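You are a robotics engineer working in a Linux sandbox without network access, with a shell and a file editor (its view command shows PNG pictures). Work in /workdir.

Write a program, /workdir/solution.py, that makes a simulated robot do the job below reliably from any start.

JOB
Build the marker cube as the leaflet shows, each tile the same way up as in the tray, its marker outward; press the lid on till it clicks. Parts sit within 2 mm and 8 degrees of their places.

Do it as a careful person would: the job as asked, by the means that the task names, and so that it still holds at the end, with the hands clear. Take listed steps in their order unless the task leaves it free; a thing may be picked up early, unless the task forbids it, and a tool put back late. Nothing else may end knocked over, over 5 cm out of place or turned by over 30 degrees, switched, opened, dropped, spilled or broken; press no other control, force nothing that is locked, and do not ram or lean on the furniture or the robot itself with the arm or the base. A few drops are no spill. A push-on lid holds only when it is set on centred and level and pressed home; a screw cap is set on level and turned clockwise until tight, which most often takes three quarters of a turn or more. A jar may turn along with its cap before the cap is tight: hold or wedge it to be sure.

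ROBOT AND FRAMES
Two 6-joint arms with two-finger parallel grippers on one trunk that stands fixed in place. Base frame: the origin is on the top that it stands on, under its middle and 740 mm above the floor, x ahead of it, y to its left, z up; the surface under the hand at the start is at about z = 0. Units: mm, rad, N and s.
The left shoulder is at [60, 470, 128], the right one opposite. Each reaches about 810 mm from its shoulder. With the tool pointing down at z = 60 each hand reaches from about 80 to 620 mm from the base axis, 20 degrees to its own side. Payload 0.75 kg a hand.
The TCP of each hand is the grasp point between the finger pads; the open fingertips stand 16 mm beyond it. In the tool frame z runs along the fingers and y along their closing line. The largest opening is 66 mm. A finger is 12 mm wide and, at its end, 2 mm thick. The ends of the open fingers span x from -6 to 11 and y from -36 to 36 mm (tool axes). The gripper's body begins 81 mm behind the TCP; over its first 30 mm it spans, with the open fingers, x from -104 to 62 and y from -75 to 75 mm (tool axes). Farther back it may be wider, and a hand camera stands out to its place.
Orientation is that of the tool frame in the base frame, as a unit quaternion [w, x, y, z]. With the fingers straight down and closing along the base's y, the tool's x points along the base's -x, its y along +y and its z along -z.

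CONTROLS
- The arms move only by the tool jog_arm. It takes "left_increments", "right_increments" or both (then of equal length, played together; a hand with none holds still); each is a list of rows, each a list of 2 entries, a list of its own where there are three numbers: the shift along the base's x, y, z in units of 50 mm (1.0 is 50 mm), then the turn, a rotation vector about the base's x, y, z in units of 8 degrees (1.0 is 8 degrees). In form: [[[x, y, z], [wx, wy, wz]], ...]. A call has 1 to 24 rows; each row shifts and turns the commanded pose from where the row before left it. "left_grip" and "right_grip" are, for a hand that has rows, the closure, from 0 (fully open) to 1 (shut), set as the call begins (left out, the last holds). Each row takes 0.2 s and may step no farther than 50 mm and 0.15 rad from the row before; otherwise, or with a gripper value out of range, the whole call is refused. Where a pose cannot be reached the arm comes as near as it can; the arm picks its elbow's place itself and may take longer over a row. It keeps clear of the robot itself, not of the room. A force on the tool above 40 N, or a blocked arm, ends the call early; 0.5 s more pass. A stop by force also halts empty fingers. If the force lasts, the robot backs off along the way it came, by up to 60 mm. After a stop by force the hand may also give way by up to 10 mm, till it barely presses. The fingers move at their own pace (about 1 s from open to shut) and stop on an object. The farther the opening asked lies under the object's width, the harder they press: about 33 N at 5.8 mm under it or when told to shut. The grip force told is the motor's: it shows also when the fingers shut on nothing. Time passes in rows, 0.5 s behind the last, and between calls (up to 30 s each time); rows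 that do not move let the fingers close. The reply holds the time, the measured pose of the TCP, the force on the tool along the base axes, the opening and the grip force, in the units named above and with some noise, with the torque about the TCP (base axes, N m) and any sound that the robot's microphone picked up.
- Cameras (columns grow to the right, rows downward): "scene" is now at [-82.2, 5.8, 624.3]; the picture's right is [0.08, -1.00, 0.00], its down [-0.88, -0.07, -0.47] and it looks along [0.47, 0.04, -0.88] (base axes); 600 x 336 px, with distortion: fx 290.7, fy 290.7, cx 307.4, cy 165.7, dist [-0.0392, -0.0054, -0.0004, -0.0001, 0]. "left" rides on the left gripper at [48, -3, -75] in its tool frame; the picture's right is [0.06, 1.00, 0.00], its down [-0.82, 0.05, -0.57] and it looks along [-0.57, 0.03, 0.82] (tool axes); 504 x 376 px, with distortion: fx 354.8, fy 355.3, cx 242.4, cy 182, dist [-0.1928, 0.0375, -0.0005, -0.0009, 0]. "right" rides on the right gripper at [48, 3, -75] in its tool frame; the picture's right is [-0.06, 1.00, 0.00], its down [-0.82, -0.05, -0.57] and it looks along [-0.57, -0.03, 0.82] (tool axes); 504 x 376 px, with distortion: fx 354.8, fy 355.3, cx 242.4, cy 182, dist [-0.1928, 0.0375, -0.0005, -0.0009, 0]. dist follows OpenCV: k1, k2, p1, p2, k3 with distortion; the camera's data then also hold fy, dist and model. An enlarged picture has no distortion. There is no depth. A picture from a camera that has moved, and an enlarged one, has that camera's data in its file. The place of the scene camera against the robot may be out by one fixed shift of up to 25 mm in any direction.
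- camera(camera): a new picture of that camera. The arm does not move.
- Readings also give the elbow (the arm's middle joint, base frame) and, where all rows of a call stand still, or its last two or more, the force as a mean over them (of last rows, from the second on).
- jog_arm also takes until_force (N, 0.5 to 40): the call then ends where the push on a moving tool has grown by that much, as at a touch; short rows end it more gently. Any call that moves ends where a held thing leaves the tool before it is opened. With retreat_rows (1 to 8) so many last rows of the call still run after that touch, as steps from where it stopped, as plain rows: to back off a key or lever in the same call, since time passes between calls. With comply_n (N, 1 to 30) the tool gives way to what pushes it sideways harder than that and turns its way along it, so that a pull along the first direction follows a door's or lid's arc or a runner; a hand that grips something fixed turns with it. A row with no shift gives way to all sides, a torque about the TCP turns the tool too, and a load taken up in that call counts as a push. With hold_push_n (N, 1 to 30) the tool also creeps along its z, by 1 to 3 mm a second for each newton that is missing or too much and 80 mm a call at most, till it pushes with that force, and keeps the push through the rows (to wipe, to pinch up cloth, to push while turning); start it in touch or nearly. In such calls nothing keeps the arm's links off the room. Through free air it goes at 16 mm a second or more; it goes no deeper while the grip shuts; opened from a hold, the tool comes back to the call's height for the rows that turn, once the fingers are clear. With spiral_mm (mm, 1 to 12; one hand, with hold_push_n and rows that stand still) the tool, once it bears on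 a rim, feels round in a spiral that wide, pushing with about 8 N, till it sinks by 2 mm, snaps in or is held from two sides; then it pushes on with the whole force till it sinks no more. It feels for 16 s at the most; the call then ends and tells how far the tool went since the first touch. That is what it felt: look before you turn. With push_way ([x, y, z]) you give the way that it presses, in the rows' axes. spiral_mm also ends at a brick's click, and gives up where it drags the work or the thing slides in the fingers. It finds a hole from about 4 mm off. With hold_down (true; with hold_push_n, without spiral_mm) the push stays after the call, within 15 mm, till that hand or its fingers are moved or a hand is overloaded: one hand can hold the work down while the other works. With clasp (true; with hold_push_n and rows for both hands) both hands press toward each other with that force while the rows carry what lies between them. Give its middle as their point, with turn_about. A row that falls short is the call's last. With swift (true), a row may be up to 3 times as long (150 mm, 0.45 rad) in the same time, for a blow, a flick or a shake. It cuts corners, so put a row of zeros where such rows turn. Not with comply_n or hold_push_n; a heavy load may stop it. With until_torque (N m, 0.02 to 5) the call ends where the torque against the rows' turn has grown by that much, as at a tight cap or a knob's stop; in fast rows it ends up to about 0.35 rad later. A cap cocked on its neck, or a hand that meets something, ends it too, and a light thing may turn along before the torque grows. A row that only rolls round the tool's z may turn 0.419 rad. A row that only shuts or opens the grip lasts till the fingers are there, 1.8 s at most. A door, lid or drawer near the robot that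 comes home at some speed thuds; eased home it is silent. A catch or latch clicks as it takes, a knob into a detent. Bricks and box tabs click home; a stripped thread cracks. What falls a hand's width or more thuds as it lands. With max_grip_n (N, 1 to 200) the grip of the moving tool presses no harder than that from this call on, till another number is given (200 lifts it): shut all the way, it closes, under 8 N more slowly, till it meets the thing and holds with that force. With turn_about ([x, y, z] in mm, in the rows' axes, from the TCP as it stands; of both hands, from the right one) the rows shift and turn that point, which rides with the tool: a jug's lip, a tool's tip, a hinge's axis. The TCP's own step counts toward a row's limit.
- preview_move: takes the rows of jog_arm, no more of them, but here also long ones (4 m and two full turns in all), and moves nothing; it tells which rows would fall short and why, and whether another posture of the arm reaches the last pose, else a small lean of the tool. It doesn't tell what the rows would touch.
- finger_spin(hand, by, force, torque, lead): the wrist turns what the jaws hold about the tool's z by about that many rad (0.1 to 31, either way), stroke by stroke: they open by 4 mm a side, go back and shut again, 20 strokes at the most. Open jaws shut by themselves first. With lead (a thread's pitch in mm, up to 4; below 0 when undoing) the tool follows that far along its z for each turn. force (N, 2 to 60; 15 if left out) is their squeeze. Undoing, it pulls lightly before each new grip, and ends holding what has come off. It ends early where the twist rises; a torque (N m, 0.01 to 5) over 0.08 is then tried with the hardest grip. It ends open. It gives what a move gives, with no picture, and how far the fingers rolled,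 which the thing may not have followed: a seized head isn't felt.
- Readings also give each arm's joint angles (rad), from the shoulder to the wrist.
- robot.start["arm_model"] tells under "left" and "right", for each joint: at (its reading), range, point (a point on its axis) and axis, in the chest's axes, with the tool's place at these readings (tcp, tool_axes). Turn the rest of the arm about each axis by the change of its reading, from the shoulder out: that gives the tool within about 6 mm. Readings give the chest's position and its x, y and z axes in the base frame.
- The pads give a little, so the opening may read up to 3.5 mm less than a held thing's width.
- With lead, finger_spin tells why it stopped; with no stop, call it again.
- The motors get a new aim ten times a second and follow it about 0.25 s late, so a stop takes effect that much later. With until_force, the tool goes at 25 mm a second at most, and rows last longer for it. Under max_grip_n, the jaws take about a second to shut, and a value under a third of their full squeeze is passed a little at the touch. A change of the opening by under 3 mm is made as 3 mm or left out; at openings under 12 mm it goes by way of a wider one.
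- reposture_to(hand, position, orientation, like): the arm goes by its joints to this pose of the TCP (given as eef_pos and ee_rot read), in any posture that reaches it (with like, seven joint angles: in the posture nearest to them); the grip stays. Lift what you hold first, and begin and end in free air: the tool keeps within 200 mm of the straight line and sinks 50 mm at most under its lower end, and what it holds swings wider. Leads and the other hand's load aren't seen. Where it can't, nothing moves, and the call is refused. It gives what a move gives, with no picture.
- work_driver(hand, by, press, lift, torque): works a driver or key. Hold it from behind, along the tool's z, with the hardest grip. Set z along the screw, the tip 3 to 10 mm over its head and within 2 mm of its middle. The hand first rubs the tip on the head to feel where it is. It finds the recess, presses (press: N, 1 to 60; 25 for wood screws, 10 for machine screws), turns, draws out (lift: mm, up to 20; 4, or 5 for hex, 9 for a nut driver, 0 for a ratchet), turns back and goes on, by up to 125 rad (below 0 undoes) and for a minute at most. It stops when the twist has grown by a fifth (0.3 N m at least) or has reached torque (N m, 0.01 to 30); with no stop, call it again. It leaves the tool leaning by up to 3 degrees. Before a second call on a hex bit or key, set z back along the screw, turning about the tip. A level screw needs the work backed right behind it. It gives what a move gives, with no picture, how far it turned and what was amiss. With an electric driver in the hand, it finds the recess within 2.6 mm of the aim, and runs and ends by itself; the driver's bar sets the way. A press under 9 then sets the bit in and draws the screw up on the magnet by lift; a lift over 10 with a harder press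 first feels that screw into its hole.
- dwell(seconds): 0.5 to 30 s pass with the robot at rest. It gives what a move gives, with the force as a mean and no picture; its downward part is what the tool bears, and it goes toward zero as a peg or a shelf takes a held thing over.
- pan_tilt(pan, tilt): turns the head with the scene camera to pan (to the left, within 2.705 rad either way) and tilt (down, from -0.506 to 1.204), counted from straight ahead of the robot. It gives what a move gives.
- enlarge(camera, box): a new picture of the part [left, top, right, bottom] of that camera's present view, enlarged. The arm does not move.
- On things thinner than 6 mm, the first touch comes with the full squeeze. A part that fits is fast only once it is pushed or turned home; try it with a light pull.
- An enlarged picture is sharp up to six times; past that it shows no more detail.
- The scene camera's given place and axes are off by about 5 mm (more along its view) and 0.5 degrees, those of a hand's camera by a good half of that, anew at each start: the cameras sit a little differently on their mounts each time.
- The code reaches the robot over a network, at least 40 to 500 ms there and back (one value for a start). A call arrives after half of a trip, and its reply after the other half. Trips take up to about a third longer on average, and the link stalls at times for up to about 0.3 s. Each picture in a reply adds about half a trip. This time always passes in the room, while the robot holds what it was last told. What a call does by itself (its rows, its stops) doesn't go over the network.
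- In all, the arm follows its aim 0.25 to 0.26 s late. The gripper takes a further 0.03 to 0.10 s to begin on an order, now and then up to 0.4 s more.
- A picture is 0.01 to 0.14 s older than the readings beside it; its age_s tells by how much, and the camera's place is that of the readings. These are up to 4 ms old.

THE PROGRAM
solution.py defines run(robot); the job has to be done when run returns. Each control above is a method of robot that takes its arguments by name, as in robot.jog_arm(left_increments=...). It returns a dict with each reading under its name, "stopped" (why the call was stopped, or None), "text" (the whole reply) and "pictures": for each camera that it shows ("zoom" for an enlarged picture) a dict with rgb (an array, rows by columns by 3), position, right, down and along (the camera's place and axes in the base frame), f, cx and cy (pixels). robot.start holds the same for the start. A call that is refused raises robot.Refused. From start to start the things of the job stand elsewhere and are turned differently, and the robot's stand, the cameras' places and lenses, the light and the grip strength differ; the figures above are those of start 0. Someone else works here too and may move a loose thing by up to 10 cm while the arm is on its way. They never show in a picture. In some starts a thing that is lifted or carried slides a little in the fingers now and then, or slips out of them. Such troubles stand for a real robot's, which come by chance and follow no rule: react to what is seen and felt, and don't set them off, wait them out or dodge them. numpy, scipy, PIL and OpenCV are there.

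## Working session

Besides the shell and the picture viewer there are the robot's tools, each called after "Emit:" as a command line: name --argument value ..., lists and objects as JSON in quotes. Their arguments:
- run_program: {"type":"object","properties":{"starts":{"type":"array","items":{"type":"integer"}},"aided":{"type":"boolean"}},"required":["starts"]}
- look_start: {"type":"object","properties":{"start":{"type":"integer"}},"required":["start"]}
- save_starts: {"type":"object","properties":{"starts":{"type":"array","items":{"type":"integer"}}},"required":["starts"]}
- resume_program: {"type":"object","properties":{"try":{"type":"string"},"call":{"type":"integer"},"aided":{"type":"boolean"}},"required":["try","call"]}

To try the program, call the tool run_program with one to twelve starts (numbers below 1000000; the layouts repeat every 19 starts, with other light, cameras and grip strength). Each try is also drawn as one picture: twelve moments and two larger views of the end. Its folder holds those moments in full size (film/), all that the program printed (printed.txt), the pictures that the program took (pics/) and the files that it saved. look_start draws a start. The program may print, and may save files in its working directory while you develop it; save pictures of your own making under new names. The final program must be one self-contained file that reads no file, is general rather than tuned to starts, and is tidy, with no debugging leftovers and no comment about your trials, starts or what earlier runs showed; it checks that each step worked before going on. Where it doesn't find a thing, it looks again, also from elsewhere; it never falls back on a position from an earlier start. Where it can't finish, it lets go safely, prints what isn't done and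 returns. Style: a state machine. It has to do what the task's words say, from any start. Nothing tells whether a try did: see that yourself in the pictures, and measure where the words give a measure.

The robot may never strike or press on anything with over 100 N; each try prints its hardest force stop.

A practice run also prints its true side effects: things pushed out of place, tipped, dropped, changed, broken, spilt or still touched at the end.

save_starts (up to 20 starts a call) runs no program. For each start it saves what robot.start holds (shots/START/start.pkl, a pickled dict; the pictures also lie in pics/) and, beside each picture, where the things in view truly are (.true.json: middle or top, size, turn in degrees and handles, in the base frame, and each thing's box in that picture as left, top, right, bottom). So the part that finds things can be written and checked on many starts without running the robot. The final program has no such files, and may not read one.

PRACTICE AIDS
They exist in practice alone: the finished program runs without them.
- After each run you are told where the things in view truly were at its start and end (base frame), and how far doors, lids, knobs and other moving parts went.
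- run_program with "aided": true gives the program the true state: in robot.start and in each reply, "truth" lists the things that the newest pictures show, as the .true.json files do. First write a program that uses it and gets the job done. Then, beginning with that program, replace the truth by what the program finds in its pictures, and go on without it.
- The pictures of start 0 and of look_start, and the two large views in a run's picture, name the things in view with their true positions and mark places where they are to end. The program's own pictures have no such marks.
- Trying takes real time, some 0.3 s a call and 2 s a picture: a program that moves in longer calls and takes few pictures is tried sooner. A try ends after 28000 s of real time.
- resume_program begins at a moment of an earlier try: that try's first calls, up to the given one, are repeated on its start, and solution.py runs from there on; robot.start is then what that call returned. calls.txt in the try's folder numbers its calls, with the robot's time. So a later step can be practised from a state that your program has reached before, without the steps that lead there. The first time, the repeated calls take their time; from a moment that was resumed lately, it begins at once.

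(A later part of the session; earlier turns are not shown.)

```bash
cd /workdir && cat src/25_vision.py src/35_parts.py
```

```text
# ---------------------------------------------------------------------------------------------
# Pictures
# ---------------------------------------------------------------------------------------------

class View:
    """One picture with its camera. Blockers are (shape, pose) pairs that hide parts of it."""

    def __init__(self, picture, camera=None, blockers=()):
        self.rgb = picture["rgb"]
        self.size = np.array(self.rgb.shape[1::-1])
        axes = nearest_rotation([picture["right"], picture["down"], picture["along"]])
        self.pose = pose(axes, picture["position"]) if camera is None else camera
        self.eye = self.pose[:3, 3]
        self.focal = np.array([picture["f"], picture.get("fy", picture["f"])], float)
        self.middle = np.array([picture["cx"], picture["cy"]], float)
        self.distortion = np.array(picture.get("dist", np.zeros(5)), float)
        self.blockers = list(blockers)
        self.gradients = {}

    def project(self, points):
        local = (np.asarray(points, float) - self.eye) @ self.pose[:3, :3]
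        x, y = np.moveaxis(local[..., :2] / np.maximum(local[..., 2:], 1e-3), -1, 0)
        k1, k2, p1, p2, _ = self.distortion
        r2 = np.minimum(x * x + y * y, 2.0)
        gain = 1 + k1 * r2 + k2 * r2 * r2
        return np.stack([x * gain + 2 * p1 * x * y + p2 * (r2 + 2 * x * x),
                         y * gain + p1 * (r2 + 2 * y * y) + 2 * p2 * x * y], -1) * self.focal + self.middle

    def ray(self, pixel):
        pixels = (np.asarray(pixel, float).reshape(-1, 1, 2) - self.middle) / self.focal
        xy = cv2.undistortPointsIter(pixels, np.eye(3), self.distortion, None, None, (3, 20, 1e-8))[:, 0]
        return unit(np.c_[xy, np.ones(len(xy))] @ self.pose[:3, :3].T).reshape(*np.shape(pixel)[:-1], 3)

    def at_height(self, pixel, z):
        ray = self.ray(pixel)
        return self.eye + ray * (z - self.eye[2]) / np.minimum(ray[..., 2:], -1e-3)

    def scale(self, point):
        """Pixels to the millimetre at a point."""
        return self.focal[0] / np.linalg.norm(point - self.eye)

    def sees(self, points, blockers=(), margin=0.7):
        pixels = self.project(points)
        clear = ((pixels > 2) & (pixels < self.size - 3)).all(axis=1)
        for shape, T in self.blockers + list(blockers):
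            clear &= ~hidden(apply(inverse(T), points), apply(inverse(T), self.eye), shape.solids, margin)
        return clear

    def colours(self, points):
        pixels = self.project(points).astype(np.float32)[None]
        return cv2.remap(self.rgb, pixels[..., 0], pixels[..., 1], cv2.INTER_LINEAR)[0]

    def gradient(self, blur):
        if blur not in self.gradients:
            image = cv2.GaussianBlur(self.rgb.astype(np.float32) * (blur * 1.25 / 16), (0, 0), blur)
            self.gradients[blur] = [cv2.Sobel(image, -1, dx, 1 - dx, ksize=1) for dx in (1, 0)]
        return self.gradients[blur]

    def edges(self, shape, T, blockers=()):
        """The shape's edge samples in this picture: rows, pixels and outward normals."""
        rows = shape.edges(apply(inverse(T), self.eye))
        world = moved(rows, T)
        pixels = self.project(world[:, :3])
        along, outward = (self.project(world[:, :3] + 0.1 * world[:, i:i + 3]) - pixels for i in (3, 6))
        normals = unit(along[:, ::-1] * [-1, 1])
        normals[(normals * outward).sum(axis=1) < 0] *= -1
        keep = np.linalg.norm(along, axis=1) > 0.02 * self.scale(T[:3, 3])
        keep &= self.sees(world[:, :3], blockers)
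        return rows[keep], pixels[keep], normals[keep]

    def nearest_edges(self, pixels, normals, steps, reach):
        """How far along each normal the picture has a matching edge, and how strong that is (0 to 1)."""
        offsets = np.arange(-np.ceil(reach), np.ceil(reach) + 0.01, 0.5)
        probe = (pixels[:, None] + offsets[None, :, None] * normals[:, None]).astype(np.float32)
        gx, gy = (cv2.remap(g, probe[..., 0], probe[..., 1], cv2.INTER_CUBIC)
                  for g in self.gradient(1.0 if reach < 7 else 1.5))
        nx, ny = normals[:, 0, None, None], normals[:, 1, None, None]
        across, along = gx * nx + gy * ny, gy * nx - gx * ny
        known = steps.any(axis=1)[:, None]
        strength = np.where(known, -(across * steps[:, None]).sum(axis=2), np.linalg.norm(across, axis=2))
        slant = np.where(known, abs((along * steps[:, None]).sum(axis=2)), np.linalg.norm(along, axis=2))
        middle = strength[:, 1:-1]
        peak = (middle >= strength[:, :-2]) & (middle > strength[:, 2:]) & (middle > np.maximum(0.35, 1.5 * slant[:, 1:-1]))
        score = peak * np.minimum(middle, 2.0) * np.exp(-0.5 * (offsets[1:-1] / (0.6 * reach)) ** 2)
        best, found = score.argmax(axis=1) + 1, score.max(axis=1) > 0
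        before, top, after = (strength[np.arange(len(best)), best + i] for i in (-1, 0, 1))
        offset = offsets[best] + 0.25 * (before - after) / np.minimum(before - 2 * top + after, -1e-9)
        return found * offset, found * np.minimum(top / 2, 1)


def fit(view, shape, guess, spread, reach, blockers=()):
    """Refines a pose on the picture's edges, starting up to reach (mm) off.

    The spread (mm, degrees) says how far the guess may be wrong. Returns the pose and the share of
    the shape's edge samples that lie on an edge of the picture.
    """
    prior = np.diag(1 / np.r_[np.broadcast_to(spread[0], 3), np.radians(np.broadcast_to(spread[1], 3))] ** 2)
    scale = view.scale(apply(guess, shape.centre))
    close = max(1.0, 0.2 * scale)
    T = guess
    for span in np.geomspace(max(reach * scale, 2 * close), 2 * close, 6):
        rows, pixels, normals = view.edges(shape, T, blockers)
        if len(rows) < 15:
            return guess, 0.0
        offsets, strengths = view.nearest_edges(pixels, normals, rows[:, 9:], span)
        targets = pixels + offsets[:, None] * normals
        arms = rows[:, :3] - shape.centre
        for round_ in range(4):
            pixels = view.project(apply(T, rows[:, :3]))
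            misses = ((targets - pixels) * normals).sum(axis=1)
            slope = np.stack([((view.project(apply(T, rows[:, :3] + 1e-3 * axis)) - pixels) * normals).sum(axis=1)
                              for axis in np.eye(3)], axis=1) * 1e3
            jacobian = np.hstack([slope, np.cross(arms, slope)])
            width = max(0.7 * close, 0.6 * span / (1 + round_))
            weights = strengths / (1 + (misses / width) ** 2) ** 2 / width ** 2
            back = about(-shape.centre, inverse(T) @ guess)
            step = np.linalg.solve(jacobian.T @ (jacobian * weights[:, None]) + prior,
                                   jacobian.T @ (weights * misses) + prior @ np.r_[back[:3, 3], rotation_vector(back)])
            T = T @ about(shape.centre, pose(rotation(step[3:]), step[:3]))
    return T, float(((strengths > 0) & (abs(misses) < close)).mean())


def slide(view, T, point, pixels):
    """The pose swung about the camera, so that a point of it moves by so many pixels."""
    at = view.project(apply(T, point))
    return about(view.eye, swing(view.ray(at), view.ray(at + pixels))) @ T


def search(view, shape, guesses, reach, blockers=()):
    """Slides each guess over the picture by up to reach (mm) till it lies best on edges; the best come first."""
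    scale = view.scale(apply(guesses[0], shape.centre))
    shrink = min(1.0, 1.8 / scale)
    reach = int(reach * scale * shrink) + 1
    image = cv2.resize(view.rgb.astype(np.float32), None, fx=shrink, fy=shrink, interpolation=cv2.INTER_AREA)
    gx, gy = (cv2.Sobel(cv2.GaussianBlur(image, (0, 0), 1.0), -1, dx, 1 - dx, ksize=1) for dx in (1, 0))

    @functools.cache
    def response(direction, step):
        c, s = np.cos(direction * np.pi / 12), np.sin(direction * np.pi / 12)
        across, along = gx * c + gy * s, gy * c - gx * s
        if any(step):
            margin = -across @ step - abs(along @ step)
        else:
            margin = np.linalg.norm(across, axis=2) - np.linalg.norm(along, axis=2)
        return np.pad(np.tanh(np.maximum(margin, 0) / 14), reach + 1, constant_values=0.15)

    found = []
    for T in guesses:
        rows, pixels, normals = view.edges(shape, T, blockers)
        directions = np.round(np.arctan2(normals[:, 1], normals[:, 0]) * 12 / np.pi).astype(int)
        directions %= np.where(rows[:, 9:].any(axis=1), 24, 12)
        votes = np.zeros((2 * reach + 1, 2 * reach + 1))
        for (u, v), direction, step in zip(((pixels + 0.5) * shrink).astype(int) + 1, directions, rows[:, 9:]):
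            votes += response(direction, tuple(step))[v:v + 2 * reach + 1, u:u + 2 * reach + 1]
        row, column = np.unravel_index(votes.argmax(), votes.shape)
        slid = slide(view, T, shape.centre, (np.array([column, row]) - reach) / shrink)
        found.append((votes[row, column] / (len(pixels) + 20), shift(*apply(slid, shape.centre) - apply(T, shape.centre)) @ T))
    return [T for _, T in sorted(found, key=lambda item: -item[0])]


def track(view, shape, guess, reach, degrees, blockers=(), axis=UP):
    """Finds a shape within reach (mm) of a guess, turned by some degrees, most likely about the axis.

    Returns its pose and the quality of the fit.
    """
    sight = unit(apply(guess, shape.centre) - view.eye)
    depths = np.arange(-int(min(reach, 15) / 4), int(min(reach, 15) / 4) + 1) * 4
    angles = np.radians(np.arange(-int(degrees / 4), int(degrees / 4) + 1) * 4)
    guesses = [shift(*sight * depth) @ about(apply(guess, shape.centre), pose(rotation(angle * axis))) @ guess
               for depth in depths for angle in angles]
    fits = []
    for T in search(view, shape, guesses, reach, blockers)[:4]:
        T = fit(view, shape, T, (4, min(degrees, 4)), 1.6, blockers)[0]
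        fits.append(fit(view, shape, T, (4, min(degrees, 4)), 0.7, blockers))
        if fits[-1][1] > 0.85:
            break
    return max(fits, key=lambda item: item[1])


class Colour:
    """A range of hues (degrees) with a least saturation."""

    def __init__(self, hue, tolerance, saturation):
        self.hue, self.tolerance, self.saturation = hue, tolerance, saturation

    def matches(self, rgb, strictness=1):
        hsv = cv2.cvtColor(rgb.reshape(1, -1, 3).astype(np.float32) / 255, cv2.COLOR_RGB2HSV).reshape(rgb.shape)
        off = abs((hsv[..., 0] - self.hue + 180) % 360 - 180)
        return (off * strictness < self.tolerance) & (hsv[..., 1] > self.saturation) & (hsv[..., 2] > 0.1)


def patches(mask, least_area):
    """The convex outlines of the connected patches of a mask."""
    mask = cv2.morphologyEx(mask.astype(np.uint8), cv2.MORPH_CLOSE, np.ones((3, 3), np.uint8))
    contours = cv2.findContours(mask, cv2.RETR_EXTERNAL, cv2.CHAIN_APPROX_SIMPLE)[0]
    hulls = [cv2.convexHull(contour).astype(np.float32) for contour in contours]
    return [hull for hull in hulls if cv2.contourArea(hull) > least_area]


def centroid(hull):
    moments = cv2.moments(hull)
    return np.array([moments["m10"], moments["m01"]]) / max(moments["m00"], 1e-6)


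def lay_on_patch(view, corners, T, patch):
    """Moves a pose level over the table till its outline covers a patch; returns it and the overlap."""
    def outline():
        return cv2.convexHull(view.project(apply(T, corners)).astype(np.float32))

    height = apply(T, corners)[:, 2].mean()
    target = view.at_height(centroid(patch), height)
    T = shift(*(target - apply(T, corners).mean(axis=0))) @ T
    T = shift(*(target - view.at_height(centroid(outline()), height))) @ T
    common = cv2.intersectConvexConvex(outline(), patch)[0]
    return T, common / (cv2.contourArea(outline()) + cv2.contourArea(patch) - common)


def read_marker(view, plate, T):
    """The marker's 5 by 5 cells (True where white), or None where the picture shows no marker."""
    cells = plate.cells()
    if not plate.faces(apply(inverse(T), view.eye)):
        return None
    shades = view.colours(apply(T, cells)).min(axis=1).reshape(9, 9).astype(float)
    ring = np.maximum(*abs(np.mgrid[-4:5, -4:5]))
    seen = view.sees(apply(T, cells)).reshape(9, 9)
    if not seen[ring <= 2].all():
        return None
    white, black = np.percentile(shades[(ring == 4) & seen], 60), np.median(shades[(ring == 3) & seen])
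    bright = shades > 0.45 * white + 0.55 * black
    if white < 1.6 * black + 15 or bright[(ring == 3) & seen].mean() > 0.15:
        return None
    return bright[2:7, 2:7]


# ---------------------------------------------------------------------------------------------
# The parts. A place is a part's pose in the frame, whose -y side is the front of the cube.
# A grasp is the tool's pose in the part.
# ---------------------------------------------------------------------------------------------

FRAME = Frame()
MAT = Colour(175, 28, 0.17)
HOLDER = Block(box_corners((-23, -5, 0), (23, 5, 7)))
ROBOT_FEET = [box_corners((-150, -50, 0), (45, 50, 1)), box_corners((-100, 350, 0), (190, 600, 60)),
              box_corners((-100, -600, 0), (190, -350, 60))]
LID_MARKER = np.array([[0, 1, 1, 1, 0],    # seen from above, with the front at the bottom
                       [1, 0, 0, 0, 1],
                       [0, 0, 1, 0, 1],
                       [1, 1, 0, 1, 1],
                       [0, 1, 0, 0, 0]], bool)


def fingertips_at(point, yaw=0, pitch=0):
    """The tool's pose with its fingertips at a point, from above or pitched about the closing line."""
    return shift(*point) @ turn("z", yaw) @ turn("y", pitch) @ DOWN @ shift(*-Fingers.TIP)


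def tool_yaw(tool):
    """The yaw of a tool, told from its closing line, whatever its pitch."""
    return yaw_of(tool @ turn("z", 90)) - 90


class Part:
    """What the parts share. Entry is the height of a part's origin where it first meets the frame."""
    CLICKS = False

    def __init__(self, name, colour, shape, place):
        self.name, self.colour, self.shape, self.place = name, colour, shape, place

    def places(self, grasp):
        return [self.place]

    def corners_in(self, grasp):
        """The part's corners in the tool frame."""
        return apply(inverse(grasp), self.shape.corners)

    def outline(self, T):
        """The corners that span what can be seen of the part where it rests."""
        return self.shape.corners

    def covers(self, T):
        return []

    def top(self):
        """Points on the part's top that have its colour."""
        return self.shape.corners[self.shape.corners[:, 2] > 0] * [0.86, 0.86, 1]

    def shows_colour(self, view, points):
        """The share of the points that have the part's colour. Glare shifts the hue."""
        points = points[view.sees(points)]
        if len(points) == 0:
            return 0.0
        colours = view.colours(points)
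        return self.colour.matches(colours, np.where(colours.max(axis=1) > 240, 0.5, 1)).mean()


class RingPart(Part):
    WIDTH, SQUEEZE, ENTRY, PLAY = 26, 18, Frame.PIN_TOP, 0.7
    LEAD_IN, MOST_TILT = 3.8, 25
    PRESS_OPENING, PUSHES = 14, (6,)

    def __init__(self, name, colour, colour_key, height, level):
        super().__init__(name, colour, Ring(height, colour_key), shift(z=level))

    def attitudes(self):
        return [shift(z=2)]

    def grasps(self):
        return [(fingertips_at((0, 0, 2.5), yaw), 0) for yaw in range(0, 360, 15)]

    def places(self, grasp):
        """The fingers have to pass between the posts."""
        return [self.place @ turn("z", yaw - tool_yaw(grasp)) for yaw in (0, 90, 180, 270)]

    def identify(self, view, T):
        return T

    def release_height(self, grasp):
        return max(26, self.place[2, 3] + 2)


class TilePart(Part):
    WIDTH, SQUEEZE, ENTRY, PLAY = 39, 25, Frame.HEIGHT, 0.5
    LEAD_IN, MOST_TILT = 2.5, 12
    PRESS_OPENING, PUSHES = 14, (6,)

    def __init__(self, name, colour, colour_key, side):
        shape = Plate((-19.5, -2, 0), (19.5, 2, 44), 1.2, colour_key, shift(0, -2.28, 22.5) @ turn("x", 90), 2.96, 2.6)
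        super().__init__(name, colour, shape, turn("z", 90 * side) @ shift(0, -Frame.SLOT, Frame.BASE))

    def attitudes(self):
        return [shift(z=4) @ turn("z", yaw) for yaw in range(0, 360, 10)]

    def outline(self, T):
        return box_corners((-19.5, -2, 7 * T[2, 2]), (19.5, 2, 44))

    def covers(self, T):
        return [(HOLDER, T)] if T[2, 2] > 0.9 else []

    def grasps(self):
        """By the side edges, best with the camera before the marker. A pitched tool reaches farther."""
        return [(fingertips_at((0, 0, 27), yaw, pitch), cost + abs(pitch) / 8)
                for yaw, cost in ((90, 0), (-90, 3)) for pitch in (0, -10, 10, -20)]

    def top(self):
        return np.linspace((-14, 0, 44), (14, 0, 44), 9)

    def identify(self, view, T):
        """Accepts the pose if the side that it turns to the camera is plain or marked as it should be."""
        marked = apply(inverse(T), view.eye)[1] < 0
        middle = self.shape.cells() * [0.8, 1 if marked else -1, 1]
        return T if (self.shows_colour(view, apply(T, middle)) < 0.6) == marked else None

    def release_height(self, grasp):
        return max(self.place[2, 3], Frame.HEIGHT + 2 - apply(grasp, gripper_skin(self.WIDTH))[:, 2].min())


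class LidPart(Part):
    WIDTH, SQUEEZE, ENTRY, PLAY = 56, 25, Frame.HEIGHT + 7.5, 0.5
    LEAD_IN, MOST_TILT = 2.5, 6
    PRESS_OPENING, PUSHES, CLICKS = 0, (13, 17, 22, 29), True

    def __init__(self, name, colour, colour_key):
        shape = Plate((-28, -28, 0), (28, 28, 6), 1.2, colour_key, shift(z=6.2), 4.34, 3.9)
        super().__init__(name, colour, shape, shift(z=Frame.HEIGHT))

    def attitudes(self):
        return [shift(z=10) @ turn("z", yaw) for yaw in range(0, 90, 6)]

    def grasps(self):
        """Off the middle, so that the camera looks past the lid onto the frame."""
        return [(turn("z", yaw) @ fingertips_at((-13, 0, z)), cost)
                for yaw in (0, 90, 180, 270) for z, cost in ((-2, 0), (1.5, 1))]

    def identify(self, view, T):
        for yaw in (0, 90, 180, 270):
            cells = read_marker(view, self.shape, T @ turn("z", yaw))
            if cells is not None and np.count_nonzero(cells != LID_MARKER) <= 2:
                return T @ turn("z", yaw)
        return None

    def release_height(self, grasp):
        return self.place[2, 3]


def cube_of(parts):
    return Cube(FRAME, [(part.shape, part.place) for part in parts])


def leaflet_steps():
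    """The parts in the leaflet's order, each with its colour and its step in RGB against the surroundings."""
    return [RingPart("brass ballast", Colour(39, 12, 0.5), (1, 0.5, -1.5), height=14, level=6),
            RingPart("rubber damper", Colour(10, 10, 0.5), (1, -1, 0), height=9, level=20),
            RingPart("motion sensor", Colour(274, 32, 0.2), (0.3, -1, 0.7), height=10, level=29),
            TilePart("red tile", Colour(4, 12, 0.5), (1, -1, 0), side=0),
            TilePart("green tile", Colour(125, 27, 0.3), (-0.5, 1, -0.7), side=1),
            TilePart("yellow tile", Colour(44, 11, 0.5), (0.5, 0.5, -1), side=2),
            TilePart("orange tile", Colour(22, 9, 0.5), (1, -0.3, -0.7), side=3),
            LidPart("lid", Colour(221, 15, 0.4), (-1, -0.3, 1.3))]


# ---------------------------------------------------------------------------------------------
# Finding things
# ---------------------------------------------------------------------------------------------

def beyond_mat(view):
    """The pixels above the mat's first appearance in their column: the leaflet and the raised arms."""
    mat = MAT.matches(view.rgb).astype(np.uint8)
    return np.cumsum(cv2.morphologyEx(mat, cv2.MORPH_OPEN, np.ones((5, 3), np.uint8)), axis=0) == 0


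def find_leaflet(view):
    """The leaflet as an obstacle that leans away from the robot."""
    sheets = patches(beyond_mat(view) & (view.rgb.min(axis=2) > 0.7 * np.median(view.rgb.max(axis=2))), 500)
    if not sheets:
        return []
    foot = view.at_height(max(sheets, key=cv2.contourArea)[:, 0], 0)
    return [(Block(np.vstack([foot, foot + [170, 0, 260]])), np.eye(4))]


def covered_by(view, points, margin=0):
    """The pixels within the points' outline, grown by a margin of pixels."""
    outline = cv2.convexHull(view.project(points).clip(-5000, 5000).astype(np.int32))
    mask = cv2.fillConvexPoly(np.zeros(view.rgb.shape[:2], np.uint8), outline, 1)
    return cv2.polylines(mask, [outline], True, 1, 2 * int(margin) + 1) > 0


def uncovered(view, things):
    """The pixels outside the robot's feet and some things, which are (shape, pose) pairs."""
    outlines = ROBOT_FEET + [apply(T, shape.corners) for shape, T in things]
    return ~np.any([covered_by(view, corners) for corners in outlines], axis=0)


def dark_spots(view, area, count):
    """Where the picture is darkest over about the frame's size, as points at half its height."""
    shade = view.rgb.max(axis=2).astype(np.float32)
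    darkness = np.clip(1.5 - 2 * shade / np.median(shade), 0, 1) * area
    size = 56 * view.scale(view.at_height(view.size / 2, 25))
    darkness = cv2.GaussianBlur(darkness, (0, 0), 0.3 * size)
    spots = []
    while len(spots) < count and darkness.max() > 0.1:
        pixel = cv2.minMaxLoc(darkness)[3]
        spots.append(view.at_height(pixel, 25))
        cv2.circle(darkness, pixel, int(0.8 * size), 0, -1)
    return spots


def on_table(view, T, point, height):
    """The pose moved along the line of sight, till a point of it is at a height."""
    point = apply(T, point)
    return shift(*view.at_height(view.project(point), height) - point) @ T


def best_frame(view, cube, guesses, reach, blockers=()):
    """The frame's pose and quality, from several guesses."""
    fits = []
    for T in search(view, cube, guesses, reach, blockers)[:3]:
        fits.append(track(view, cube, T, 8, 4, blockers))
        if fits[-1][1] > 0.6:
            break
    return max(fits, key=lambda item: item[1])


def sightings(view, part, attitudes, area=True):
    """Poses that explain the patches of a part's colour, as (score, pose), the best first."""
    mask = part.colour.matches(view.rgb) & area
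    found = []
    for patch in patches(mask, 60 * view.scale(view.at_height(view.size / 2, 0)) ** 2):
        inside = cv2.fillConvexPoly(np.zeros(mask.shape, np.uint8), patch.astype(np.int32), 1) > 0
        purity = part.colour.matches(view.rgb[inside & mask], strictness=2).mean()
        for attitude in attitudes:
            T, overlap = lay_on_patch(view, part.outline(attitude), attitude, patch)
            found.append((overlap + 0.15 * (purity - 1), T))
    return sorted(found, key=lambda item: -item[0])


def recognise(view, part, attitudes, near, within):
    """The pose of a part that rests near a point, or None."""
    best, best_quality = None, 0.55
    close = [(score, T) for score, T in sightings(view, part, attitudes)
             if score > 0.45 and np.linalg.norm((apply(T, part.shape.centre) - near)[:2]) < within]
    for score, guess in close[:5]:
        T, quality = track(view, part.shape, guess, 8, 6, part.covers(guess))
        T = part.identify(view, T)
        if T is not None and quality * score ** 0.25 > best_quality:
            best, best_quality = T, quality * score ** 0.25
    return best


def sharp_edges(view, part, T):
    """How near each pixel is to sharp edges (0 to 1), but for those of a part at T."""
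    scale = view.scale(T[:3, 3])
    shade = np.log(view.rgb.astype(np.float32) + 20)
    fine, coarse = (cv2.GaussianBlur(shade, (0, 0), k * max(0.7, 0.35 * scale)) for k in (1, 2))
    own = covered_by(view, apply(T, part.shape.corners), 2.5 * scale)
    return cv2.GaussianBlur(np.clip(abs(fine - coarse).max(axis=2) / 0.04 - 0.5, 0, 1) * ~own, (0, 0), 3.5 * scale)


def clutter(view, edges, tool, part):
    """How much lies where the open fingers will come down, from 0 to 1."""
    reach = np.linspace(part.WIDTH / 2 + 2, finger_gap(part) / 2 + 4, 5)
    points = apply(tool, list(itertools.product((-3, 1, 6, 10), np.r_[reach, -reach], (10, 16))))
    pixels = view.project(points[view.sees(points)]).astype(int)
    return edges[pixels[:, 1], pixels[:, 0]].max() if len(pixels) > 40 else 0.3


def finger_gap(part):
    return min(part.WIDTH + 14, FULL_OPENING)
```

```bash
cd /workdir && cat src/30_arm.py; ls runs/024_start59 runs/024_start59/film
```

```text
# ---------------------------------------------------------------------------------------------
# Arms
# ---------------------------------------------------------------------------------------------

JOINTS = [0, 1, 3, 4, 5, 6]
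FULL_OPENING = 66.0
EASY_STRETCH = 580.0


class Setback(Exception):
    """A step did not work out; the text says how."""


class Link:
    """The line to the robot. It keeps the newest readings and notes a click."""

    def __init__(self, robot):
        self.robot = robot
        self.readings = robot.start
        self.clicked = False

    def call(self, control, **arguments):
        reply = getattr(self.robot, control)(**arguments)
        if "left_eef_pos" in reply:
            self.readings = reply
        self.clicked |= any(sound in str(reply.get("heard")) for sound in ("snap", "click"))
        return reply


class Chain:
    """The kinematics of one arm."""

    def __init__(self, model, chest):
        self.zero = np.array(model["at"])[JOINTS]
        self.limits = np.array(model["range"])[JOINTS]
        self.points = np.array(model["point"])[JOINTS] + chest
        self.axes = unit(np.array(model["axis"])[JOINTS])
        self.tool = pose(nearest_rotation(model["tool_axes"]), np.array(model["tcp"]) + chest)
        self.wrist = apply(inverse(self.tool), self.points[4])

    def forward(self, q, point=(0, 0, 0)):
        """The tool's pose, and the Jacobian of a point on the tool."""
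        R, p = np.eye(3), np.zeros(3)
        axes, pivots = np.empty((6, 3)), np.empty((6, 3))
        for i in range(6):
            axes[i], pivots[i] = R @ self.axes[i], R @ self.points[i] + p
            R = R @ rotation(self.axes[i] * (q[i] - self.zero[i]))
            p = pivots[i] - R @ self.points[i]
        T = pose(R, p) @ self.tool
        return T, np.hstack([np.cross(axes, apply(T, point) - pivots), axes]).T

    def solve(self, goal, seed):
        """The joint angles near the seed that reach the goal, or None."""
        q = np.array(seed, float)
        for _ in range(40):
            T, jacobian = self.forward(q)
            error = np.r_[goal[:3, 3] - T[:3, 3], rotation_vector(goal @ inverse(T))]
            step = np.linalg.lstsq(jacobian, error, rcond=None)[0]
            q += step * min(1.0, 0.4 / max(abs(step).max(), 1e-9))
            if abs(step).max() < 1e-5:
                return q
        return None

    def posture(self, goal):
        """The elbow-up joint angles for a pose, or None where a joint would pass its limit."""
        offset = goal[:2, 3] - self.points[0, :2]
        start = self.tool[:2, 3] - self.points[0, :2]
        swivel = np.arctan2(start[0] * offset[1] - start[1] * offset[0], start @ offset)
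        seed = np.array([self.zero[0] + swivel * self.axes[0, 2], 0.2, 1.7, 0.0, 1.3, 0.0])
        T = self.forward(seed)[0]
        seed[5] = np.sign(self.forward(seed)[1][3:, 5] @ T[:3, 2]) * rotation_vector(
            inverse(T) @ swing(goal[:3, 2], T[:3, 2]) @ goal)[2]
        q = self.solve(goal, seed)
        if q is None:
            return None
        q[5] = (q[5] + np.pi) % (2 * np.pi) - np.pi
        return q if self.slack(q) > 0.03 else None

    def slack(self, q):
        return min((q - self.limits[:, 0]).min(), (self.limits[:, 1] - q).min())

    def has_play(self, T):
        """Whether a pose is reached with room to spare for corrections."""
        q = self.posture(T)
        return q is not None and self.slack(q) > 0.07

    def stretch(self, T):
        """From the shoulder to the wrist."""
        return apply(T, self.wrist) - self.points[1]

    def leaned(self, T):
        """The pose, leaned about the fingertips as far as is needed to keep the elbow bent."""
        stretch = self.stretch(T)
        excess = max(0, np.linalg.norm(stretch) - EASY_STRETCH) / np.linalg.norm(Fingers.TIP - self.wrist)
        return about(apply(T, Fingers.TIP), pose(rotation(min(excess, 0.5) * unit(np.cross(stretch, UP))))) @ T

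    def lead(self, q, heading):
        """How far beyond q the joints are commanded: for their sag, and for their friction the way they head."""
        reach = np.linalg.norm(self.stretch(self.forward(q)[0])[:2])
        sag = np.array([0, -3.2 - 0.042 * reach, -5.5, 0, 0, 0])
        friction = np.array([2.4, 8.9 + 0.023 * reach, 6.7, 2.2, 3.5, 2.3])
        return (sag + friction * heading) / 1000


class Arm:
    """Moves one arm. Its joints stick and sag, so each is commanded somewhat beyond its goal."""

    def __init__(self, link, side):
        self.link, self.side = link, side
        self.chain = Chain(link.readings["arm_model"][side], np.array(link.readings["chest position"]))
        self.heading = np.zeros(6)
        self.misreading = np.zeros(6)
        self.rebase()

    def read(self, name):
        return self.link.readings[f"{self.side}_{name}"]

    @property
    def read_pose(self):
        w, x, y, z = self.read("ee_rot")
        return pose(Rotation.from_quat([x, y, z, w]).as_matrix(), self.read("eef_pos"))

    @property
    def joints(self):
        """Taken from the tool's pose, which reads more finely than the joints do."""
        coarse = np.array(self.read("joint angles"))[JOINTS]
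        fine = self.chain.solve(self.read_pose, coarse)
        return (coarse if fine is None else fine) + self.misreading

    @property
    def tool(self):
        return self.chain.forward(self.joints)[0]

    @property
    def opening(self):
        return self.read("gripper_width")

    @property
    def trim(self):
        """By how much the joints trail their commands beyond what is usual."""
        return self.command - self.joints - self.chain.lead(self.joints, self.heading)

    @property
    def blocked(self):
        return self.trim[1] > 0.02

    def rebase(self):
        self.command = self.joints
        self.commanded_pose = self.read_pose

    def align(self, T, truly):
        """Corrects the wrist's readings so that a thing seen at T is turned as it truly is. Returns its new pose."""
        before, jacobian = self.chain.forward(self.joints)
        step = np.linalg.solve(jacobian[3:, 3:], rotation_vector(truly @ inverse(T)))
        self.misreading[3:] += step
        self.command[3:] += step
        self.chain.limits[3:] += step[:, None]
        return self.tool @ inverse(before) @ T

    def rows(self, commands):
        """The jog rows that lead through these joint commands, and the pose they end at."""
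        rows, last = [], self.commanded_pose
        for command in commands:
            T = self.chain.forward(command - self.misreading)[0]
            parts = int(max(np.linalg.norm(row_between(last, T), axis=1) / [0.98, 1.06])) + 1
            rows += [row_between(last, T, parts)] * parts
            last = T
        return rows, last

    def send(self, commands, rest=0, **options):
        """Plays joint commands."""
        rows, self.commanded_pose = self.rows(commands)
        self.command = commands[-1].copy()
        rows += [[[0, 0, 0], [0, 0, 0]]] * rest
        for first in range(0, len(rows), 24):
            reply = self.link.call("jog_arm", **{f"{self.side}_increments": rows[first:first + 24]}, **options)
            if reply["stopped"] or any("out of reach" in key for key in reply):
                self.rebase()
                raise Setback(reply["stopped"] or "a pose was out of reach")

    def line(self, start, goal, pace):
        """Joint angles along a straight, eased move; the wrist turns the way that its limits allow."""
        end = self.chain.posture(goal)
        if end is None:
            return None
        origin, jacobian = self.chain.forward(start)
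        spin = sum((end - start)[i] * np.sign(jacobian[5, i]) for i in (0, 5))
        tip = rotation_vector(pose(rotation(-spin * UP)) @ goal @ inverse(origin))
        move = goal[:3, 3] - origin[:3, 3]
        length = max(np.linalg.norm(move) / pace, (abs(spin) + np.linalg.norm(tip)) / 0.135)
        count = int(length) + 1 + 2 * (length > 1.5)
        speeds = np.minimum(np.minimum(np.arange(count), np.arange(count)[::-1]) * 0.35 + 0.3, 1)
        path = [start]
        for t in np.cumsum(speeds) / speeds.sum():
            R = rotation(t * spin * UP) @ rotation(t * tip) @ origin[:3, :3]
            q = self.chain.solve(pose(R, origin[:3, 3] + t * move), path[-1])
            if q is None or self.chain.slack(q) < min(0.02, self.chain.slack(start) - 0.01):
                return None
            path.append(q)
        return path[1:]

    def legs(self, goals, pace):
        """One line of joint angles for each goal, or None."""
        legs = [[self.joints]]
        for goal in goals:
            legs.append(self.line(legs[-1][-1], goal, pace))
            if legs[-1] is None:
                return None
        return legs[1:]

    def can_travel(self, *goals):
        """Asks the robot whether the arm would stay clear of its body on the way through the goals."""
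        legs = self.legs(goals, 60)
        if legs is None:
            return False
        rows, last = [], self.commanded_pose
        for leg in legs:
            for q in leg[::-1][::8][::-1]:
                T = self.chain.forward(q - self.misreading)[0]
                rows.append(row_between(last, T))
                last = T
        return "fall short" not in self.link.call("preview_move", **{f"{self.side}_increments": rows[:24]})["text"]

    def travel(self, *goals, pace=35.0, onward=False, **options):
        """Goes through the goals in straight lines. Onward, it keeps the trim that the joints have now."""
        legs = self.legs(goals, pace)
        if legs is None:
            raise Setback("a pose was beyond the joints' limits")
        commands, last, trim = [], self.joints, self.trim * onward
        for q in itertools.chain(*legs):
            self.heading = np.where(abs(q - last) > 0.001, np.sign(q - last), self.heading)
            commands.append(q + self.chain.lead(q, self.heading) + trim)
            last = q
        self.send(commands, rest=1, **options)

    def synchronise(self, goal):
        """Makes the commanded pose a known one, by naming it outright."""
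        x, y, z, w = Rotation.from_matrix(goal[:3, :3]).as_quat()
        self.link.call("reposture_to", hand=self.side, position=list(goal[:3, 3]), orientation=[w, x, y, z],
                       like=list(self.read("joint angles")))
        self.commanded_pose, self.command = goal, self.chain.solve(goal, self.joints) + self.misreading

    def nudge(self, step, rows=1):
        """Turns some joints by small angles; the others are eased back from the edge of their play."""
        trim, self.heading = self.trim, np.where(step, np.sign(step), 0.4 * self.heading)
        start = self.joints + self.chain.lead(self.joints, self.heading) + trim
        self.send(np.linspace(start + step / rows, start + step, rows), rest=1)

    def settle(self, goal, point, across=1.0, gap=0.0, degrees=1.5, tries=6):
        """Trims the pose until a stroke of the shoulder alone, by about the gap, takes a point to its goal."""
        tolerance = np.array([across, across, max(1.2, gap - 1.5), *np.radians([degrees, degrees, degrees / 2])])
        for _ in range(tries):
            tool, jacobian = self.chain.forward(self.joints, point)
            shear = np.eye(6)
            shear[:2, 2] = -jacobian[:2, 1] / jacobian[2, 1]
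            miss = shear @ np.r_[apply(goal, point) - apply(tool, point), rotation_vector(goal @ inverse(tool))]
            miss = (miss + gap * np.eye(6)[2]) / tolerance
            level, square = np.linalg.norm(miss[3:5]) < 1, abs(miss[5]) < 1
            if np.linalg.norm(miss[:2]) < 1 and abs(miss[2]) < 1 and level and square or self.blocked:
                return
            joints = [0, 1, 2] + [3, 4] * (not level) + [5] * (not square or not level)
            self.nudge(0.8 * fewest_joints(shear @ jacobian / tolerance[:, None], miss, joints))

    def stroke(self, goal, point):
        """Lowers a point to its goal's height by the shoulder alone, which adds no scatter sideways."""
        tool, jacobian = self.chain.forward(self.joints, point)
        self.nudge(np.eye(6)[1] * (apply(goal, point) - apply(tool, point))[2] / jacobian[2, 1], rows=3)

    def push(self, forces):
        """Presses along the fingers with one force after the other, till there is a click; then backs off."""
        above = shift(z=20) @ self.read_pose
        for force in forces:
            rows = {f"{self.side}_increments": [[[0, 0, 0], [0, 0, 0]]] * 8}
            if self.link.call("jog_arm", **rows, hold_push_n=force)["stopped"] or self.link.clicked:
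                break
        self.link.call("jog_arm", **{f"{self.side}_increments": [[[0, 0, 0.3], [0, 0, 0]]] * 3})
        self.synchronise(above)

    def grip(self, opening, **options):
        self.send([self.command], **self.closure(opening), **options)

    def closure(self, opening):
        return {f"{self.side}_grip": float(np.clip(1 - opening / FULL_OPENING, 0, 1))}


def row_between(start, end, parts=1):
    move, twist = end[:3, 3] - start[:3, 3], rotation_vector(end @ inverse(start))
    return [list(move / parts / 50), list(np.degrees(twist) / parts / 8)]


def fewest_joints(jacobian, error, joints):
    """A joint step that removes a scaled error; every joint that moves adds scatter, so few do."""
    best, best_cost = None, np.inf
    for count in range(1, len(joints) + 1):
        for chosen in map(list, itertools.combinations(joints, count)):
            step = np.zeros(6)
            step[chosen] = np.linalg.lstsq(jacobian[:, chosen], error, rcond=None)[0]
            cost = np.sum((error - jacobian @ step) ** 2) + 0.25 * count
            if cost < best_cost:
                best, best_cost = step, cost
    return best


class Hand(Arm):
    """An arm with its camera."""

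    def __init__(self, link, side):
        super().__init__(link, side)
        self.lens = link.readings["pictures"][side]
        self.mount = inverse(self.read_pose) @ View(self.lens).pose
        self.offset = None    # from where the head sees a thing to where this hand finds it

    def own(self, T):
        """Where this hand finds a thing that the head sees at T."""
        return T if self.offset is None else shift(*self.offset) @ T

    def calibrate(self, picture):
        """Finds how the camera truly sits on the hand, from where it sees the open fingers."""
        view, fingers = View(picture, self.mount), Fingers(self.opening)
        sight = unit(fingers.centre - view.eye)
        guesses = search(view, fingers, [shift(*sight * depth) for depth in np.arange(-12, 13, 1.5)], 11)
        seen, quality = max((fit(view, fingers, T, (3, 0.1), 1.0) for T in guesses[:5]), key=lambda item: item[1])
        if quality > 0.78:
            self.mount = inverse(seen) @ self.mount
        return quality > 0.78

    def look(self, points=None):
        """A new picture, enlarged round the points if there are any."""
        tool = self.tool
        if points is None:
            picture = self.link.call("camera", camera=self.side)["pictures"][self.side]
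        else:
            wide = View(self.lens, tool @ self.mount)
            box = box_round(wide.project(points), wide.size, 22, 0.3)
            picture = self.link.call("enlarge", camera=self.side, box=box)["pictures"]["zoom"]
        return View(picture, tool @ self.mount, [(Fingers(self.opening), tool)])

    def table(self, view, things):
        """The pixels of a picture that show the table beside some things."""
        pixels = np.mgrid[:view.size[0]:4, :view.size[1]:4].T
        free = view.sees(view.at_height(pixels.reshape(-1, 2), 0)).reshape(pixels.shape[:2])
        return (cv2.resize(free.astype(np.uint8), view.size) > 0) & uncovered(view, things)


class Head:
    """The scene camera."""

    def __init__(self, link):
        self.link, self.aim, self.wide = link, None, None

    def turn_to(self, pan, tilt):
        if self.aim != (pan, tilt):
            self.link.call("pan_tilt", pan=pan, tilt=tilt)
            self.aim, self.wide = (pan, tilt), View(self.link.call("camera", camera="scene")["pictures"]["scene"])

    def look(self, points):
        box = box_round(self.wide.project(points), self.wide.size, 6, 0.17)
        return View(self.link.call("enlarge", camera="scene", box=box)["pictures"]["zoom"])

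    def table(self, view, things):
        """The pixels of a picture that show the table beside some things."""
        return ~beyond_mat(view) & uncovered(view, things)

    def look_round(self):
        """Pictures of the table to the left, to the right and farther ahead."""
        for pan, x, y in ((0.6, 150, 280), (-0.6, 150, -280), (0, 330, 0)):
            self.turn_to(pan, 1.1)
            yield self, self.look(box_corners((x - 200, y - 220, 0), (x + 200, y + 220, 1)))


def box_round(pixels, size, margin, least):
    """A box of the picture's own shape round some pixels, inside the picture."""
    low, high = pixels.min(axis=0) - margin, pixels.max(axis=0) + margin
    extent = size * np.clip(((high - low) / size).max(), least, 0.95)
    corner = np.clip((low + high - extent) / 2, 0, size - extent)
    return [int(v) for v in (*corner, *(corner + extent))]
runs/024_start59:
calls.txt
film
film.png
log.pkl
pics
printed.txt
solution.py
trace.txt

runs/024_start59/film:
00_0s.png
01_43s.png
02_123s.png
03_200s.png
04_313s.png
05_466s.png
06_500s.png
07_579s.png
08_638s.png
09_718s.png
10_782s.png
11_824s.png
```

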